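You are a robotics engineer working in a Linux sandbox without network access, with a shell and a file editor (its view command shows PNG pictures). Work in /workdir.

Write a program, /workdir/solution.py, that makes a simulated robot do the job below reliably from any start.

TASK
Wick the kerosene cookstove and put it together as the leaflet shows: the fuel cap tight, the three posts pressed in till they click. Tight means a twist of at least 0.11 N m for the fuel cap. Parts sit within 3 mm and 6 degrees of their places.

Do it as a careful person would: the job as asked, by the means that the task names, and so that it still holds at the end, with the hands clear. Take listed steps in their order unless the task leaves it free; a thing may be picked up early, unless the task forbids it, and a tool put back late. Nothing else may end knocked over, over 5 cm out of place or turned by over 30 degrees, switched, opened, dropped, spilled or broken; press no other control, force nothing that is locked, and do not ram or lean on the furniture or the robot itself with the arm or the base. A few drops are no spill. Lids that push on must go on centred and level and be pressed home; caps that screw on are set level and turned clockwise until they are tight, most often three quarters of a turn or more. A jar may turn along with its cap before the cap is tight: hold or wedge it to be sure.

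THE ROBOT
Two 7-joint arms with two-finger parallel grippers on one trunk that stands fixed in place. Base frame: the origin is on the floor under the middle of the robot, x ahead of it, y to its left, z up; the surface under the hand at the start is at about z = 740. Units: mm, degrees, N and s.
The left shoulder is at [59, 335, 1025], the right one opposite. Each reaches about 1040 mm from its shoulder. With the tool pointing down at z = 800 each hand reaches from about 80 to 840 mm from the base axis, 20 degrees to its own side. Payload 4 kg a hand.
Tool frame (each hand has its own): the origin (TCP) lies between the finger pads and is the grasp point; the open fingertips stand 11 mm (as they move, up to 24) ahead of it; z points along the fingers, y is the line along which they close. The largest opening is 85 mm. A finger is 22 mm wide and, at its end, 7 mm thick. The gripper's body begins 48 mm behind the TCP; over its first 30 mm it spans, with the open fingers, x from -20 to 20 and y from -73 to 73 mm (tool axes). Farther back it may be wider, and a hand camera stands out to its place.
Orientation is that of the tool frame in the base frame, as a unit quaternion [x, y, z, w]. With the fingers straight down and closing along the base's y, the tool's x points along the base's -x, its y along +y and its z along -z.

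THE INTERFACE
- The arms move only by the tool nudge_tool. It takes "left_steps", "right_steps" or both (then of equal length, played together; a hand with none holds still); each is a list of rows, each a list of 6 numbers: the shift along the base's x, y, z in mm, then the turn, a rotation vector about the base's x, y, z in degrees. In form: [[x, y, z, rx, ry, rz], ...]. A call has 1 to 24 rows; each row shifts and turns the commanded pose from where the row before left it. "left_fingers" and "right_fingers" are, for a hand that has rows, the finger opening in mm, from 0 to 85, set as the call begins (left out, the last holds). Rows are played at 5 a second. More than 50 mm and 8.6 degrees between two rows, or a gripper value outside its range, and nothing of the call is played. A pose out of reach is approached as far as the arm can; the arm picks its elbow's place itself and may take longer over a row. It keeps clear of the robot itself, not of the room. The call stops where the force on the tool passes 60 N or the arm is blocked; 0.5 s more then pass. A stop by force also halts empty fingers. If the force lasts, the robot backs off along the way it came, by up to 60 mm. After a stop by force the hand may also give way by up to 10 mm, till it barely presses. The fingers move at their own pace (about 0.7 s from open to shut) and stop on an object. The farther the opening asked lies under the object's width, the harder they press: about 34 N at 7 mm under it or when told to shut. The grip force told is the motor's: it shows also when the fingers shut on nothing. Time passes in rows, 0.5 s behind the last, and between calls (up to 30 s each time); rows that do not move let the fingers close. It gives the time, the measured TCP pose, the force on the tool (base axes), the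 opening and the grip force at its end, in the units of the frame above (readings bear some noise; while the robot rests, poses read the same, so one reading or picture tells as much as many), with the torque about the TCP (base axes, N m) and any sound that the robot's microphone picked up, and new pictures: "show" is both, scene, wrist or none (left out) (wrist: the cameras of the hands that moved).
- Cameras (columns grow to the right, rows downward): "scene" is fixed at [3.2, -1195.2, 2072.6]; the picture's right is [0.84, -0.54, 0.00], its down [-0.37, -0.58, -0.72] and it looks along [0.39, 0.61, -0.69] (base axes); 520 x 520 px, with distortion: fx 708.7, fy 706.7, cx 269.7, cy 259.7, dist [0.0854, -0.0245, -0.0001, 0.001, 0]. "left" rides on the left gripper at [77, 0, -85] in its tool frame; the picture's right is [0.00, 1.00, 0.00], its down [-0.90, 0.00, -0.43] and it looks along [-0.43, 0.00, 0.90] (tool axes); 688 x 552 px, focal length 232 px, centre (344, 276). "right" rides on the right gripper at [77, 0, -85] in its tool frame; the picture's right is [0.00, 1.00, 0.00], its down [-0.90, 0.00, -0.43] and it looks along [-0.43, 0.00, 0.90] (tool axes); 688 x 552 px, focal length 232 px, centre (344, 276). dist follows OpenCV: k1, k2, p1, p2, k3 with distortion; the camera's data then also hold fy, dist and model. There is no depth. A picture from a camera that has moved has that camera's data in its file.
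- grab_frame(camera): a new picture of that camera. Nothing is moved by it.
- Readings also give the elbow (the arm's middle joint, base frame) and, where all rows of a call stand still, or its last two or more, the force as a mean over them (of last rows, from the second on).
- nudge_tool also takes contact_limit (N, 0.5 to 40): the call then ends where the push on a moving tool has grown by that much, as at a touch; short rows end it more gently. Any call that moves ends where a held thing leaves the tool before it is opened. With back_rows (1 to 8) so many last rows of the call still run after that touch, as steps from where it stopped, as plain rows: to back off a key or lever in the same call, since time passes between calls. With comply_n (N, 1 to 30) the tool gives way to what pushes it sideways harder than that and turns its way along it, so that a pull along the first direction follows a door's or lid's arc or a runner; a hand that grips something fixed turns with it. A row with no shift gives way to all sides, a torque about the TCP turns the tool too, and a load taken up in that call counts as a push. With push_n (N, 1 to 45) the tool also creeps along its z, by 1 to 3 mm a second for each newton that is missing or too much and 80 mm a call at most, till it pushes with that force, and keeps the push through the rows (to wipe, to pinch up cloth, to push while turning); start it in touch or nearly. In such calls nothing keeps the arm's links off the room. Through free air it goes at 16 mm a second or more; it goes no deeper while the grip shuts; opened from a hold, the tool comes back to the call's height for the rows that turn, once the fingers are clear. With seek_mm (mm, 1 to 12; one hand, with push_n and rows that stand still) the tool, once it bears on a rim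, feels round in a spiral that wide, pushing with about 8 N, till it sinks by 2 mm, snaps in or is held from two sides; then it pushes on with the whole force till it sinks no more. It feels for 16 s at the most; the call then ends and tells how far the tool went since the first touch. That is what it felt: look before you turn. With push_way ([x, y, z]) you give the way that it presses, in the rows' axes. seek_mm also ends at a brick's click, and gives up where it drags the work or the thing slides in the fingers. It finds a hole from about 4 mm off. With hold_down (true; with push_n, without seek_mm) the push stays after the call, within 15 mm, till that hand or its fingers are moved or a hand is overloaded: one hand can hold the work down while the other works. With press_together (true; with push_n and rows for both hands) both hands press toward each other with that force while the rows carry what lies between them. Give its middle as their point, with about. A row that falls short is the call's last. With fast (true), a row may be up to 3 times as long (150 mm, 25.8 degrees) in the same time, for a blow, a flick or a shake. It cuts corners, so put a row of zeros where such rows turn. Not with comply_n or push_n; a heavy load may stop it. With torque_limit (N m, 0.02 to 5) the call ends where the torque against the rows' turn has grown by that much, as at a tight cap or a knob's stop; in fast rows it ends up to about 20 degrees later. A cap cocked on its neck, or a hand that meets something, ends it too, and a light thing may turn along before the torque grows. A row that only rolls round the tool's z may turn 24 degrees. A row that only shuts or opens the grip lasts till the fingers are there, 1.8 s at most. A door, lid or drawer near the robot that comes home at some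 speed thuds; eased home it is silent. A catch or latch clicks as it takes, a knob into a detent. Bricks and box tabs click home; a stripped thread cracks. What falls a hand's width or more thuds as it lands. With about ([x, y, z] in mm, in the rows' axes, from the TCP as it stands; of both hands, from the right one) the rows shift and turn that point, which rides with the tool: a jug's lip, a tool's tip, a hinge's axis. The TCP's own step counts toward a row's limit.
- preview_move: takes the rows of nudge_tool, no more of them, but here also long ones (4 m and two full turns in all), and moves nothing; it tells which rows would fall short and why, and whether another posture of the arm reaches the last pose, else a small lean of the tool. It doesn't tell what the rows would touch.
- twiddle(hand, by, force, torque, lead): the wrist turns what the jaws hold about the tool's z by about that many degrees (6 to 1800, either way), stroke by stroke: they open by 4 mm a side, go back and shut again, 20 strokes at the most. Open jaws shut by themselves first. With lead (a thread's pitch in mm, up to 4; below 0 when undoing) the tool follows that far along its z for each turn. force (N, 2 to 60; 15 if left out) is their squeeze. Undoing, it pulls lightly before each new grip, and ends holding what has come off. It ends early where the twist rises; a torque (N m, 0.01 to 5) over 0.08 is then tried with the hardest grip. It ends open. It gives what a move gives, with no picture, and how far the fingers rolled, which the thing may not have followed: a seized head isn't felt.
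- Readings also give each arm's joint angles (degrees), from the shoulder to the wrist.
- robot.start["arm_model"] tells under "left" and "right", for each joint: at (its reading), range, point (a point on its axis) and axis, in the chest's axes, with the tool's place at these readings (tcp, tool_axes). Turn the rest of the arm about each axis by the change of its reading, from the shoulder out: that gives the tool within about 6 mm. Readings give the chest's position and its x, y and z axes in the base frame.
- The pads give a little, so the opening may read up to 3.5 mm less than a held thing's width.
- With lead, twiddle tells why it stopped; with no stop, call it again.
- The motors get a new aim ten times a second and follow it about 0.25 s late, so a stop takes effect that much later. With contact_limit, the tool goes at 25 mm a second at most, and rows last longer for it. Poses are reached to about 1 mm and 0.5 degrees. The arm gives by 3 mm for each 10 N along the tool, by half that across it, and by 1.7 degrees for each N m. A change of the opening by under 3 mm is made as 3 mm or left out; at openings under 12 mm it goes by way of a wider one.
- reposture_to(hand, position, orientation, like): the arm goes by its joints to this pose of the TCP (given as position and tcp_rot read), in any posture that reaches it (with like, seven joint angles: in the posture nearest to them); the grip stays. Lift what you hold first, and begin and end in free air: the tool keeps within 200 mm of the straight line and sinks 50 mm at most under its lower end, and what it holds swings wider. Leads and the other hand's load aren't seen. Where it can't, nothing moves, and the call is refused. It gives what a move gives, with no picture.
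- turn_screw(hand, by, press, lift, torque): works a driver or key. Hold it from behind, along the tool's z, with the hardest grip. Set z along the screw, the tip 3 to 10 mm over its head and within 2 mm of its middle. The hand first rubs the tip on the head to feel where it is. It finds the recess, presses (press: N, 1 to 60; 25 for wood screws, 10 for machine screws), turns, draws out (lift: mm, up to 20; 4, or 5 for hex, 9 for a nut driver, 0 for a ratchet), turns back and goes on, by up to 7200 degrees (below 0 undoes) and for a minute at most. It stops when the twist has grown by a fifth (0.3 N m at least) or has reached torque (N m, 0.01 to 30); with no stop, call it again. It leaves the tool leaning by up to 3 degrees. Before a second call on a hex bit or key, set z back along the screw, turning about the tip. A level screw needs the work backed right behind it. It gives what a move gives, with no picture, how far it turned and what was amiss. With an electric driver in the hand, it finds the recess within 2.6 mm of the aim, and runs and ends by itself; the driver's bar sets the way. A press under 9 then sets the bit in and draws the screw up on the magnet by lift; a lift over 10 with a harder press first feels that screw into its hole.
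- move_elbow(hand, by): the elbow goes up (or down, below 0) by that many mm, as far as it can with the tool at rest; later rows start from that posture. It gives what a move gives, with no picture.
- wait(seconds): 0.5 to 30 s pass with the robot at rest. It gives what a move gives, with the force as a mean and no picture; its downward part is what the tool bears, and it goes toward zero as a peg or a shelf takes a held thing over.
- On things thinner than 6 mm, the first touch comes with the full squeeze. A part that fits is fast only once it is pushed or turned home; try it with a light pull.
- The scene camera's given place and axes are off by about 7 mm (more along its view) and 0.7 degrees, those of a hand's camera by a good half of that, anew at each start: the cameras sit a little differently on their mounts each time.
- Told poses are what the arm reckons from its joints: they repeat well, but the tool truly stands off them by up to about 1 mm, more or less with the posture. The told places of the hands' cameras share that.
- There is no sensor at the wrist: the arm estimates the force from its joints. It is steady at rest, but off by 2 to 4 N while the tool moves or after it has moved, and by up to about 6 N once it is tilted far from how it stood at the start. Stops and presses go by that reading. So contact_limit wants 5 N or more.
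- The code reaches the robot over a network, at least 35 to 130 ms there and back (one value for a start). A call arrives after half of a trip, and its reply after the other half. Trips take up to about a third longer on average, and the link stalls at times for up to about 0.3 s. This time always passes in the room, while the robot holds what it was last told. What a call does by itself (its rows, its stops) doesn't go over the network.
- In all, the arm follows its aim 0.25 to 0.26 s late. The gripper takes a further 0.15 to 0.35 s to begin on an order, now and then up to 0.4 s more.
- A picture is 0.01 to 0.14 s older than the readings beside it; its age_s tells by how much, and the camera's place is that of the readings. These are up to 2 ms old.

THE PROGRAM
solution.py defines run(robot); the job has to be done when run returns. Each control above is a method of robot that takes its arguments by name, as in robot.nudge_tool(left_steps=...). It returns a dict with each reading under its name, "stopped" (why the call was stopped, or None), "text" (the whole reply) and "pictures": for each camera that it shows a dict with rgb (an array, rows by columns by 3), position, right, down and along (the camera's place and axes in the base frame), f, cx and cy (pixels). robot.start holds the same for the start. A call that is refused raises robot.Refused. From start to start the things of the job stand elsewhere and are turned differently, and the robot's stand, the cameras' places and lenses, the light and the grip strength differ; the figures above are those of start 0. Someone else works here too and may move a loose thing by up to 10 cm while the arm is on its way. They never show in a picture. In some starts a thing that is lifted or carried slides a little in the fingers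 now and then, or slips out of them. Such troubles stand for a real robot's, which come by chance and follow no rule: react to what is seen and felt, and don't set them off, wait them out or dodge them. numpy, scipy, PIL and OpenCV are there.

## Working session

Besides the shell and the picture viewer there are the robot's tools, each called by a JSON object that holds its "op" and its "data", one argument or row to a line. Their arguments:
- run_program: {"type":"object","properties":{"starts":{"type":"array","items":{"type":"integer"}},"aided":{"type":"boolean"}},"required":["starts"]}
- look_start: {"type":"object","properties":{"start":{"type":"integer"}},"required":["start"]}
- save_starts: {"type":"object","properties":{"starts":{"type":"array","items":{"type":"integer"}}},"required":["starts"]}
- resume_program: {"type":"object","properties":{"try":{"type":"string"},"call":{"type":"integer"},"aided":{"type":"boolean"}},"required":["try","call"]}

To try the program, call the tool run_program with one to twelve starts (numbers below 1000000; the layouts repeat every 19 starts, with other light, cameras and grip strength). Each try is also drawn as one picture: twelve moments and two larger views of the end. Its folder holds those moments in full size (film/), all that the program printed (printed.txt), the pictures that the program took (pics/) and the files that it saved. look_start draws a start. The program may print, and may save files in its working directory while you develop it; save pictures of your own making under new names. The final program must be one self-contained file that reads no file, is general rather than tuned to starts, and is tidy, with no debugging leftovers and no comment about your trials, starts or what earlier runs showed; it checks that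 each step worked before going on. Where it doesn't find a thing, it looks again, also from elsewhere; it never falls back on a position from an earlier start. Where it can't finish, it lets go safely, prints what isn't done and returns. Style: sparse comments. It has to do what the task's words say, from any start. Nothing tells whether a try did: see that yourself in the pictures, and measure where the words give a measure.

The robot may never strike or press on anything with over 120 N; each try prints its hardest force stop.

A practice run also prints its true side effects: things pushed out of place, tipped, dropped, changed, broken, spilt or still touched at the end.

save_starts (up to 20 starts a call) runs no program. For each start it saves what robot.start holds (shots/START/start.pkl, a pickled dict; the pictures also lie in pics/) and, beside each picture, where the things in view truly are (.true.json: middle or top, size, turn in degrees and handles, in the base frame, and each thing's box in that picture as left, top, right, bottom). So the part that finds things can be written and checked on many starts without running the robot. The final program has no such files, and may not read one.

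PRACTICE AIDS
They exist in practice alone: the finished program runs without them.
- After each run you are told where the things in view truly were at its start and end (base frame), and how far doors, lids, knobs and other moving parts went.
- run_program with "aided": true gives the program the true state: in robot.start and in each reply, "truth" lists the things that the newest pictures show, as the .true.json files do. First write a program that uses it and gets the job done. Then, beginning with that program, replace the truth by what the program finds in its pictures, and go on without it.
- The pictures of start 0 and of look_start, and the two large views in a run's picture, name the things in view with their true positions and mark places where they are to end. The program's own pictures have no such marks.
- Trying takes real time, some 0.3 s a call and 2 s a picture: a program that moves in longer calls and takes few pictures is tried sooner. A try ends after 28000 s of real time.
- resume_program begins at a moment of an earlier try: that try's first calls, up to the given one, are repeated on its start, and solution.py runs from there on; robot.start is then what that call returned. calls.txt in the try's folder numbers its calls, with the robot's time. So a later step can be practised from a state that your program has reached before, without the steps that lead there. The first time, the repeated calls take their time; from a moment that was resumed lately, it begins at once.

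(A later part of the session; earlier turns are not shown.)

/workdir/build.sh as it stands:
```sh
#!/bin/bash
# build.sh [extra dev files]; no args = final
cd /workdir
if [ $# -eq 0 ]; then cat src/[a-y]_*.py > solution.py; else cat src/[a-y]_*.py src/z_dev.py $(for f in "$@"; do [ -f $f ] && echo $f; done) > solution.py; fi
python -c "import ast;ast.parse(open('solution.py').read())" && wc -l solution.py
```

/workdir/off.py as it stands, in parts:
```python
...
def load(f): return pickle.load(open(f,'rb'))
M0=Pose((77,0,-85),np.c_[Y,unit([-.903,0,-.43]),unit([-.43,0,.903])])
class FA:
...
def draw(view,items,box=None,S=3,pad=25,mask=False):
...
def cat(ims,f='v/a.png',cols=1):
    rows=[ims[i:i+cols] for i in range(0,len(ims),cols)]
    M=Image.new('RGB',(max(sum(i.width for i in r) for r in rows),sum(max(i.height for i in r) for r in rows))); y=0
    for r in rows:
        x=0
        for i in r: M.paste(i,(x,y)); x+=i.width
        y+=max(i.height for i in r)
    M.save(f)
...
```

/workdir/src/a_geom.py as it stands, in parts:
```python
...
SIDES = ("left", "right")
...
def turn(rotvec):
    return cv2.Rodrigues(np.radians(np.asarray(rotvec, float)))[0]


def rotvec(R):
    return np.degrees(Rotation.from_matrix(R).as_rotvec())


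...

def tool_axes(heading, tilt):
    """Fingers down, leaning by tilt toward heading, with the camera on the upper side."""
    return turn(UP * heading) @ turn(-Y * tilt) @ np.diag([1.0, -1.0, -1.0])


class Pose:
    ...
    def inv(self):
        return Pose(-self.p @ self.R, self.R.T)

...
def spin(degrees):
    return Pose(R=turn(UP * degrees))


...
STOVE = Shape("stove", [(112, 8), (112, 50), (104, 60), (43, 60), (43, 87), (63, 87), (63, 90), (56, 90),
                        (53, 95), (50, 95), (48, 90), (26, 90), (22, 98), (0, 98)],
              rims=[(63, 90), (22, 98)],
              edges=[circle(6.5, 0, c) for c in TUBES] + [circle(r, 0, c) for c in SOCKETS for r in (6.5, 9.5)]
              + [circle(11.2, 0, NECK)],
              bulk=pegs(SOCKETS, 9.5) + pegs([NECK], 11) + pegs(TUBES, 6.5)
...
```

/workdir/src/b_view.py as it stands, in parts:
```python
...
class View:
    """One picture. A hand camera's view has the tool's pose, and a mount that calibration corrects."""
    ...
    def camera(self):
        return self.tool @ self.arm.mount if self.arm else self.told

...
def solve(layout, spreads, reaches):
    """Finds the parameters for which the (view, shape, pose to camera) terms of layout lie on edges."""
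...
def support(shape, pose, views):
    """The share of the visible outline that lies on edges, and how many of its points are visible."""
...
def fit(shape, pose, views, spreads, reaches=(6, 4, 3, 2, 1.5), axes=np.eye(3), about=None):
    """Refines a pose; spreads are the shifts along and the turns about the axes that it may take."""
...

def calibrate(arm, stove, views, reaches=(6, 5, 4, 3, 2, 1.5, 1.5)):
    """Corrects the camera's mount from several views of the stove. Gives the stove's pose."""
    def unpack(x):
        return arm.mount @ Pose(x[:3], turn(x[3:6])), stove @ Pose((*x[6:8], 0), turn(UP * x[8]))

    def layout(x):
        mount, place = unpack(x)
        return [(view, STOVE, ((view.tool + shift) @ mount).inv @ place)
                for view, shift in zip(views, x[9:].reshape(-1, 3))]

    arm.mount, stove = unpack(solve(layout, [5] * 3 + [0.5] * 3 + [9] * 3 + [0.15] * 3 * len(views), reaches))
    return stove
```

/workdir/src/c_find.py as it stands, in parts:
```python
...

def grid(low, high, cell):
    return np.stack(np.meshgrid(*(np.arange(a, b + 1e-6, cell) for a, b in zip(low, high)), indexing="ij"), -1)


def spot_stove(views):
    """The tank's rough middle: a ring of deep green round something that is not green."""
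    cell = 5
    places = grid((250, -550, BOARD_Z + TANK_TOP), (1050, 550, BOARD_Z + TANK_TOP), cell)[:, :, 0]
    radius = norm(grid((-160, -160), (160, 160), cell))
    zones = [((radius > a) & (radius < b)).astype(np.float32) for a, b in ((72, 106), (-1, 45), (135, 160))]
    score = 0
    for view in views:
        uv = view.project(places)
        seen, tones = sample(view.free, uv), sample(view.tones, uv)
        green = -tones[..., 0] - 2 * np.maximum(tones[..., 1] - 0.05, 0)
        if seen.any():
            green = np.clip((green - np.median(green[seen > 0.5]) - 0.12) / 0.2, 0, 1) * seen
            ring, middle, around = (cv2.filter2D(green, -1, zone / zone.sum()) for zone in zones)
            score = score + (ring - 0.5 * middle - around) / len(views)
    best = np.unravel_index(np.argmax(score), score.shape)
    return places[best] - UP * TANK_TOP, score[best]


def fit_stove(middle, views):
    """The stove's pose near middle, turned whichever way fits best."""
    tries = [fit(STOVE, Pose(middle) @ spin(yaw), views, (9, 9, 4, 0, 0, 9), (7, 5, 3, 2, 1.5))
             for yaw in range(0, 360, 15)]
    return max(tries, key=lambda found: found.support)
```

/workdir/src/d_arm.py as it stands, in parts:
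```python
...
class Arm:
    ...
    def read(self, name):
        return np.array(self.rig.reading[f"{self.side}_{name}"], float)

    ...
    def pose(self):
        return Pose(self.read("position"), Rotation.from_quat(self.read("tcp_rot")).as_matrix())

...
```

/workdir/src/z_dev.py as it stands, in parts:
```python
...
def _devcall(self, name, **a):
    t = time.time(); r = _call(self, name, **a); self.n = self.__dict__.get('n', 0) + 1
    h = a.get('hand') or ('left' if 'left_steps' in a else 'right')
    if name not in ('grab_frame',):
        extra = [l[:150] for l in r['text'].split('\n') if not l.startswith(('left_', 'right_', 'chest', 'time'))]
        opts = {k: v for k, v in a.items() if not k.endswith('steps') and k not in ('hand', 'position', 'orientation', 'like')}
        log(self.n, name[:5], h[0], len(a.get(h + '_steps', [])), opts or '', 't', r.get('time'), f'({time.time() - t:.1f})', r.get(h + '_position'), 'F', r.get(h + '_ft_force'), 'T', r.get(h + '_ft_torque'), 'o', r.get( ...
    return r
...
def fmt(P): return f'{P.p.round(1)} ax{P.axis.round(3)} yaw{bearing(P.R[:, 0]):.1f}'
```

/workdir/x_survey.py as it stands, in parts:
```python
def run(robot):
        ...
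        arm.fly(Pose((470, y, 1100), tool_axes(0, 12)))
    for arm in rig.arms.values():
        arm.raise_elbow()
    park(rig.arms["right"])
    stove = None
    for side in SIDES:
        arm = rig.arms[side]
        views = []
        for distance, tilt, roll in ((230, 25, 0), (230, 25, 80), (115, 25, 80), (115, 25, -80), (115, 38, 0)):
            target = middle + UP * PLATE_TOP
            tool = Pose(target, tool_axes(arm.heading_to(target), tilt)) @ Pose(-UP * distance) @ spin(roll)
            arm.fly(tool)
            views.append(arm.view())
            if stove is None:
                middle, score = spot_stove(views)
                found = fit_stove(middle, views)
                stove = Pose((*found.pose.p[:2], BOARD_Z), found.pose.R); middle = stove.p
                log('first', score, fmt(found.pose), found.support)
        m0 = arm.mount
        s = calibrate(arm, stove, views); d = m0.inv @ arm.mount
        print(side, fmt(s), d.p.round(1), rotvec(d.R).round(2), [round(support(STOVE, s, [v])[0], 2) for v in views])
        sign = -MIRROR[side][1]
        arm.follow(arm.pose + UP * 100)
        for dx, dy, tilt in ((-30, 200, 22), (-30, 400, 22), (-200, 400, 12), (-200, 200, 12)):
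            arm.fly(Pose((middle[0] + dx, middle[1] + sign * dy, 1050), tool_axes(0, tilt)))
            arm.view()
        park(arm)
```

```bash
cd /workdir; cut -c1-230 runs/008_start18/log.txt
cat >> off.py <<'E'
def views(run,idx=None,mounts=None):
    """recorded views of a run; each arm's mount is the last recorded one"""
    fs=sorted(glob.glob(f'{run}/v[0-9]*.pkl')); D={int(f[-7:-4]):(f,load(f)) for f in fs}; arms={h:FA(h) for h in SIDES}; out={}
    for n,(f,d) in D.items():
        a=arms[d['side']]; a.mount=Pose(*d['mount'])
        if idx is None or n in idx:
            a.pose=Pose(d['p'],d['R']); a.opening=d['opening']; d['rgb']=np.array(Image.open(f[:-4]+'.png')); v=View(d,a); v.truth=d['truth']; v.n=n; out[n]=v
    return out
E
python - <<'E'
from off import *
V=views('runs/008_start18')
cat([draw(V[k],[(STOVE,Pose((725,90,752)))],(0,0,688,552),.75) for k in (10,11,12,13,15,16)],cols=3)
E
```

```text
1 nudge r 24  t 5.5 (3.1) [470.2, -422.1, 1098.7] F [0.9, -1.2, 0.3] T [0.13, 0.11, -0.06] o 85.1 q [-8, 6, 7, 90, -4, 71, 3] ["right joints allow a turn about the tool's z of: [180.0, -170.0]"]
2 nudge r 2  t 6.5 (0.8) [470.2, -410.3, 1101.4] F [1.0, -1.3, 0.6] T [0.08, 0.05, -0.02] o 85.1 q [-8, 5, 5, 91, -3, 71, 14] ["right joints allow a turn about the tool's z of: [190.0, -160.0]"]
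3 nudge l 24  t 11.9 (3.0) [647.9, 123.2, 1049.1] F [1.3, -1.3, -2.6] T [0.03, -0.05, 0.03] o 85.1 q [10, 27, -14, 76, 9, 52, -6] ["left joints allow a turn about the tool's z of: [210.0, -210.0]"]
view 1 left
first 0.84135294 [726.6  85.8 752.1] ax[0. 0. 1.] yaw0.4 0.6120317113767688
5 nudge l 12  t 15.2 (1.8) [636.5, 119.8, 1051.6] F [0.9, -2.0, -0.4] T [0.34, -0.11, 0.01] o 85.1 q [0, 28, -33, 77, 22, 54, 64] ["left joints allow a turn about the tool's z of: [130.0, -290.0]"]
view 2 left
7 nudge l 4  t 16.9 (0.9) [680.7, 102.0, 945.3] F [0.8, -1.0, -1.7] T [0.06, -0.05, 0.07] o 85.1 q [3, 39, -29, 79, 29, 42, 59] ["left joints allow a turn about the tool's z of: [140.0, -290.0]"]
8 move_ l 0 {'by': 300} t 18.1 (0.8) [680.3, 101.9, 945.9] F [0.8, -0.9, -1.7] T [0.02, -0.06, 0.02] o 85.1 q [6, 38, -24, 79, 24, 41, 62] ['left hand out of reach, approached as far as the arm can: row 1']
view 3 left
10 nudge l 23  t 23.4 (3.0) [680.0, 102.1, 946.1] F [-0.1, -2.4, -2.5] T [0.13, -0.16, 0.23] o 85.1 q [29, 36, 16, 80, -16, 40, -68] ["left joints allow a turn about the tool's z of: [290.0, -130.0]"]
view 4 left
12 nudge l 12  t 26.6 (1.7) [660.6, 110.4, 933.1] F [-0.5, -1.8, -2.8] T [0.18, -0.54, 0.0] o 85.1 q [16, 30, -4, 101, 9, 10, -7] ["left joints allow a turn about the tool's z of: [240.0, -240.0]"]
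view 5 left
14 nudge l 3  t 28.1 (0.8) [659.8, 110.3, 1033.0] F [-0.6, -1.6, -1.2] T [-0.04, -0.5, 0.2] o 85.1 q [14, 23, -8, 92, 7, 26, -5] ["left joints allow a turn about the tool's z of: [220.0, -220.0]"]
15 nudge l 5  t 29.7 (0.9) [696.8, 286.7, 1050.3] F [1.0, -0.5, -1.0] T [0.03, -0.11, 0.0] o 85.1 q [3, 30, -2, 68, 3, 58, -6] ["left joints allow a turn about the tool's z of: [210.0, -200.0]"]
view 6 left
17 nudge l 6  t 31.6 (1.0) [697.5, 484.9, 1050.2] F [1.7, -1.2, -1.5] T [0.13, -0.04, -0.06] o 85.1 q [-19, 33, -4, 63, -3, 61, 17] ["left joints allow a turn about the tool's z of: [180.0, -210.0]"]
view 7 left
19 nudge l 5  t 33.4 (0.9) [525.7, 486.7, 1050.3] F [0.8, -0.4, -0.6] T [0.21, -0.02, -0.02] o 85.1 q [-23, 17, -3, 86, -2, 64, 21] ["left joints allow a turn about the tool's z of: [210.0, -210.0]"]
view 8 left
21 nudge l 6  t 36.1 (1.4) [528.1, 285.7, 1050.2] F [0.9, -0.2, -1.6] T [-0.03, 0.02, 0.15] o 85.1 q [-1, 14, -9, 90, 4, 64, -9] ["left joints allow a turn about the tool's z of: [240.0, -180.0]"]
view 9 left
23 nudge l 6  t 38.8 (1.4) [469.4, 484.5, 1099.8] F [-0.2, -0.7, -0.4] T [0.25, -0.11, 0.08] o 85.1 q [-24, 8, 0, 88, -5, 71, 25] ["left joints allow a turn about the tool's z of: [150.0, -200.0]"]
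24 nudge r 13  t 42.0 (1.6) [643.9, 34.8, 1050.2] F [3.6, -1.0, 1.8] T [-0.03, 0.57, 0.14] o 85.1 q [27, 36, -8, 60, 6, 58, -4] ["right joints allow a turn about the tool's z of: [190.0, -200.0]"]
view 10 right
26 nudge r 12  t 45.1 (1.5) [643.9, 34.3, 1050.8] F [1.0, -0.3, 1.3] T [0.05, 0.26, 0.04] o 85.1 q [36, 35, 9, 61, -6, 58, -75] ["right joints allow a turn about the tool's z of: [110.0, -280.0]"]
view 11 right
28 nudge r 4  t 46.8 (0.8) [685.5, 59.4, 946.0] F [2.0, -0.7, 0.4] T [0.11, 0.3, 0.13] o 85.1 q [35, 46, 8, 60, -8, 49, -74] ["right joints allow a turn about the tool's z of: [120.0, -280.0]"]
view 12 right
30 nudge r 23  t 52.2 (2.5) [685.3, 59.9, 945.8] F [1.9, -1.4, 1.1] T [0.15, 0.16, 0.02] o 85.1 q [20, 49, -26, 59, 27, 51, 64] ["right joints allow a turn about the tool's z of: [280.0, -120.0]"]
31 move_ r 0 {'by': 300} t 53.3 (0.8) [685.3, 60.0, 946.0] F [2.2, 0.3, 1.1] T [-0.05, 0.27, 0.08] o 85.1 q [22, 48, -20, 59, 21, 50, 68] ['right hand out of reach, approached as far as the arm can: row 1']
view 13 right
33 nudge r 12  t 56.6 (1.8) [666.9, 47.7, 933.1] F [3.6, -0.2, 1.6] T [0.01, 0.57, 0.17] o 85.1 q [31, 38, 0, 85, 0, 18, 0] ["right joints allow a turn about the tool's z of: [230.0, -230.0]"]
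view 14 right
35 nudge r 3  t 58.2 (0.8) [666.2, 47.6, 1032.9] F [1.6, -0.4, 0.5] T [0.09, 0.22, 0.12] o 85.1 q [31, 32, 0, 76, 0, 33, 0] ["right joints allow a turn about the tool's z of: [210.0, -210.0]"]
36 nudge r 6  t 60.0 (1.2) [696.9, -114.7, 1049.9] F [1.3, 2.5, 0.0] T [-0.34, 0.21, -0.17] o 85.1 q [27, 36, 12, 58, 0, 64, -19] ["right joints allow a turn about the tool's z of: [180.0, -220.0]"]
view 15 right
38 nudge r 6  t 62.0 (1.0) [696.7, -314.4, 1049.5] F [2.2, 0.5, 1.2] T [-0.09, 0.33, -0.06] o 85.1 q [6, 30, 9, 69, -5, 58, 2] ["right joints allow a turn about the tool's z of: [200.0, -200.0]"]
view 16 right
40 nudge r 5  t 63.8 (0.9) [526.9, -314.0, 1050.4] F [2.2, 0.8, 1.7] T [-0.02, 0.38, 0.03] o 85.1 q [9, 13, 8, 91, -1, 63, 0] ["right joints allow a turn about the tool's z of: [230.0, -230.0]"]
view 17 right
42 nudge r 6  t 65.7 (0.9) [526.5, -113.9, 1049.7] F [1.3, -0.3, 0.0] T [-0.02, 0.21, 0.0] o 85.1 q [31, 20, 5, 81, 3, 67, -27] ["right joints allow a turn about the tool's z of: [200.0, -250.0]"]
view 18 right
44 nudge r 9  t 69.0 (1.5) [470.7, -413.9, 1099.3] F [1.1, -0.1, 1.1] T [-0.03, 0.31, 0.0] o 85.1 q [0, 6, 16, 91, -5, 71, 17] ["right joints allow a turn about the tool's z of: [190.0, -160.0]"]
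```

View /workdir/v/a.png

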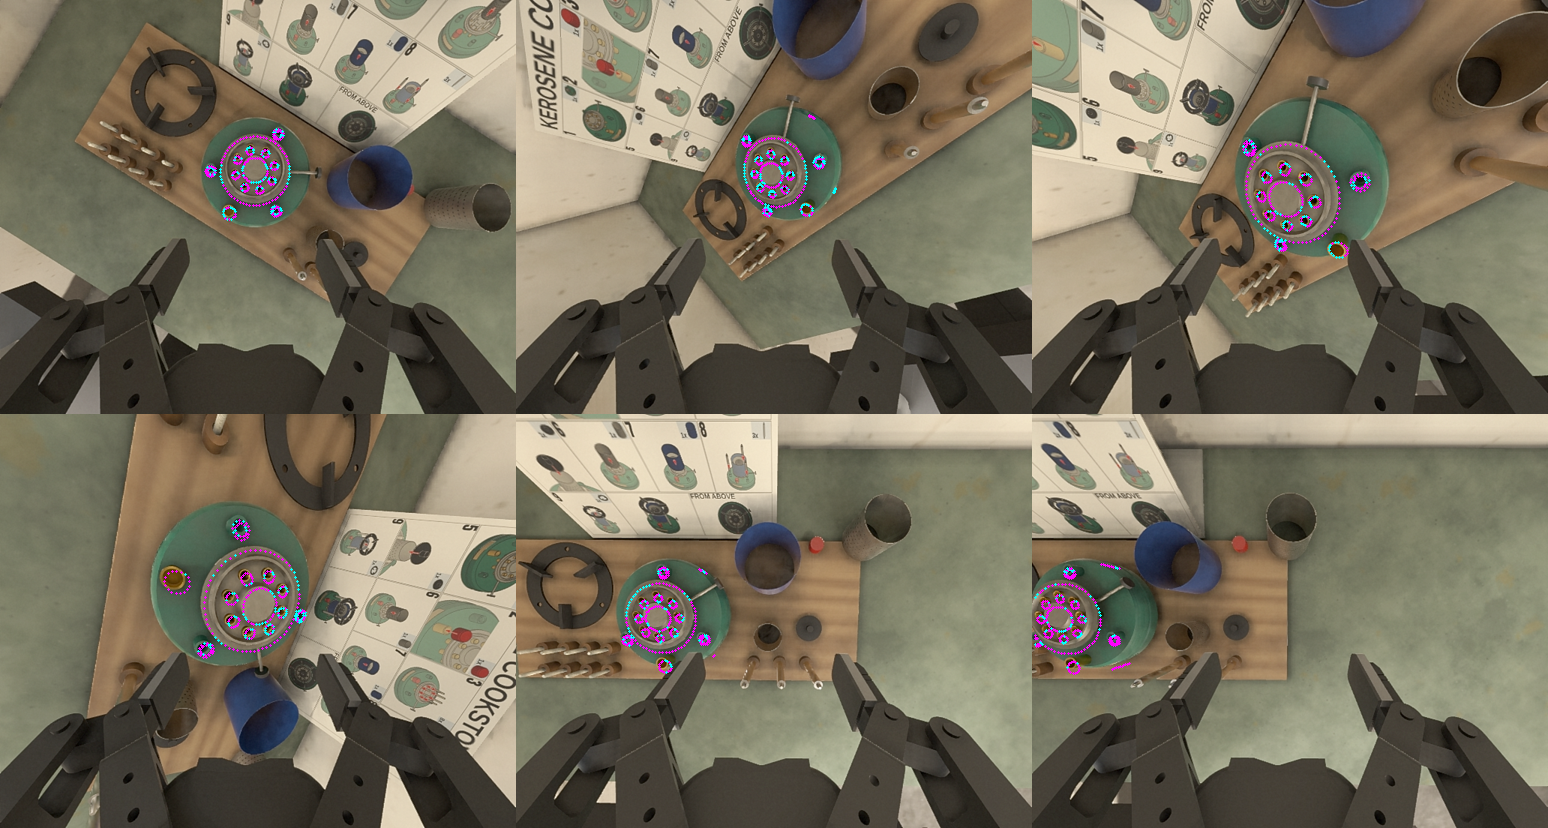

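```bash
cd /workdir; python - <<'E'
s=open('src/b_view.py').read()
i=s.index('def calibrate')
s=s[:i]+'''def best_fit(shape, poses, views, *arguments, **options):
    return max((fit(shape, pose, views, *arguments, **options) for pose in poses), key=lambda found: found.support)


def calibrate(arm, stove, views):
    """Corrects the camera's mount from several views of the stove. Gives the stove's pose."""
    shifts = grid((-12, -12, 0), (12, 12, 0), 6).reshape(-1, 3)
    seems = [best_fit(STOVE, [stove + s for s in shifts], [view], (6, 6, 6, 0, 0, 0), (4, 3, 2, 1.5)).pose.p - stove.p
             for view in views]
    effects = [np.c_[-view.camera.R, X, Y] for view in views]
    rough = np.linalg.lstsq(np.concatenate(effects), np.concatenate(seems), rcond=None)[0]

    def unpack(x):
        return (arm.mount @ Pose(rough[:3] + x[:3], turn(x[3:6])),
                stove @ spin(x[8]) + (*(rough[3:] + x[6:8]), 0))

    def layout(x):
        mount, place = unpack(x)
        return [(view, STOVE, ((view.tool + shift) @ mount).inv @ place)
                for view, shift in zip(views, x[9:].reshape(-1, 3))]

    spreads = [5] * 3 + [0.5] * 3 + [5] * 3 + [0.15] * 3 * len(views)
    arm.mount, stove = unpack(solve(layout, spreads, (3, 2.5, 2, 1.5, 1.5)))
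    return stove
'''
open('src/b_view.py','w').write(s)
s=open('src/c_find.py').read()
g=s[s.index('def grid'):s.index('def spot_stove')]
s=s.replace(g,'')
s=s[:s.index('    tries = [fit(')]+'''    tries = [Pose(middle) @ spin(yaw) for yaw in range(0, 360, 15)]
    return best_fit(STOVE, tries, views, (9, 9, 6, 0, 0, 9), (7, 5, 3, 2, 1.5))
'''
open('src/c_find.py','w').write(s)
s=open('src/a_geom.py').read()
s=s.replace('def tool_axes',g+'def tool_axes')
open('src/a_geom.py','w').write(s)
s=open('x_survey.py').read()
s=s.replace('(115, 38, 0)','(115, 25, 0)').replace('[round(support(STOVE, s, [v])[0], 2) for v in views]','np.round([support(STOVE, s, [v])[0] for v in views], 2)')
open('x_survey.py','w').write(s)
s=open('src/z_dev.py').read()
s=s.replace("if not l.startswith(('left_', 'right_', 'chest', 'time'))","if not l.startswith(('left_', 'right_', 'chest', 'time', 'left joints', 'right joints'))")
open('src/z_dev.py','w').write(s)
E
python - <<'E'
from off import *
for run,T in (('runs/008_start18',(725,90,752)),('runs/008_start5',(675,90,752))):
  V=views(run)
  for r in (range(1,6),range(10,15)):
    W=[V[k] for k in r]; a=W[0].arm; a.mount=M0; t=time.time()
    s=calibrate(a,Pose(T)+(3,-3,0),W); d=M0.inv@a.mount
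    print(fmt(s),d.p.round(1),rotvec(d.R).round(2),np.round([support(STOVE,s,[v])[0] for v in W],2),time.time()-t)
E
./build.sh x_survey.py
```

```text
[724.7  89.4 752. ] ax[0. 0. 1.] yaw0.5 [-3.1  1.6  1.8] [-0.18  0.06 -0.16] [0.6  0.64 0.68 0.67 0.64] 0.8916306495666504
[725.1  90.2 752. ] ax[0. 0. 1.] yaw-0.2 [ 4.6 -1.1  2.1] [-0.65 -0.3  -0.3 ] [0.68 0.72 0.7  0.78 0.74] 0.9078285694122314
[676.  89. 752.] ax[0. 0. 1.] yaw-0.1 [ 1.  -1.1 -8.4] [0.16 0.19 0.02] [0.65 0.73 0.75 0.76 0.74] 0.9068009853363037
[675.3  90.  752. ] ax[0. 0. 1.] yaw-0.0 [ 0.4  2.8 -2.1] [-0.28 -0.06  0.11] [0.68 0.71 0.74 0.76 0.75] 0.8820550441741943
651 solution.py
```

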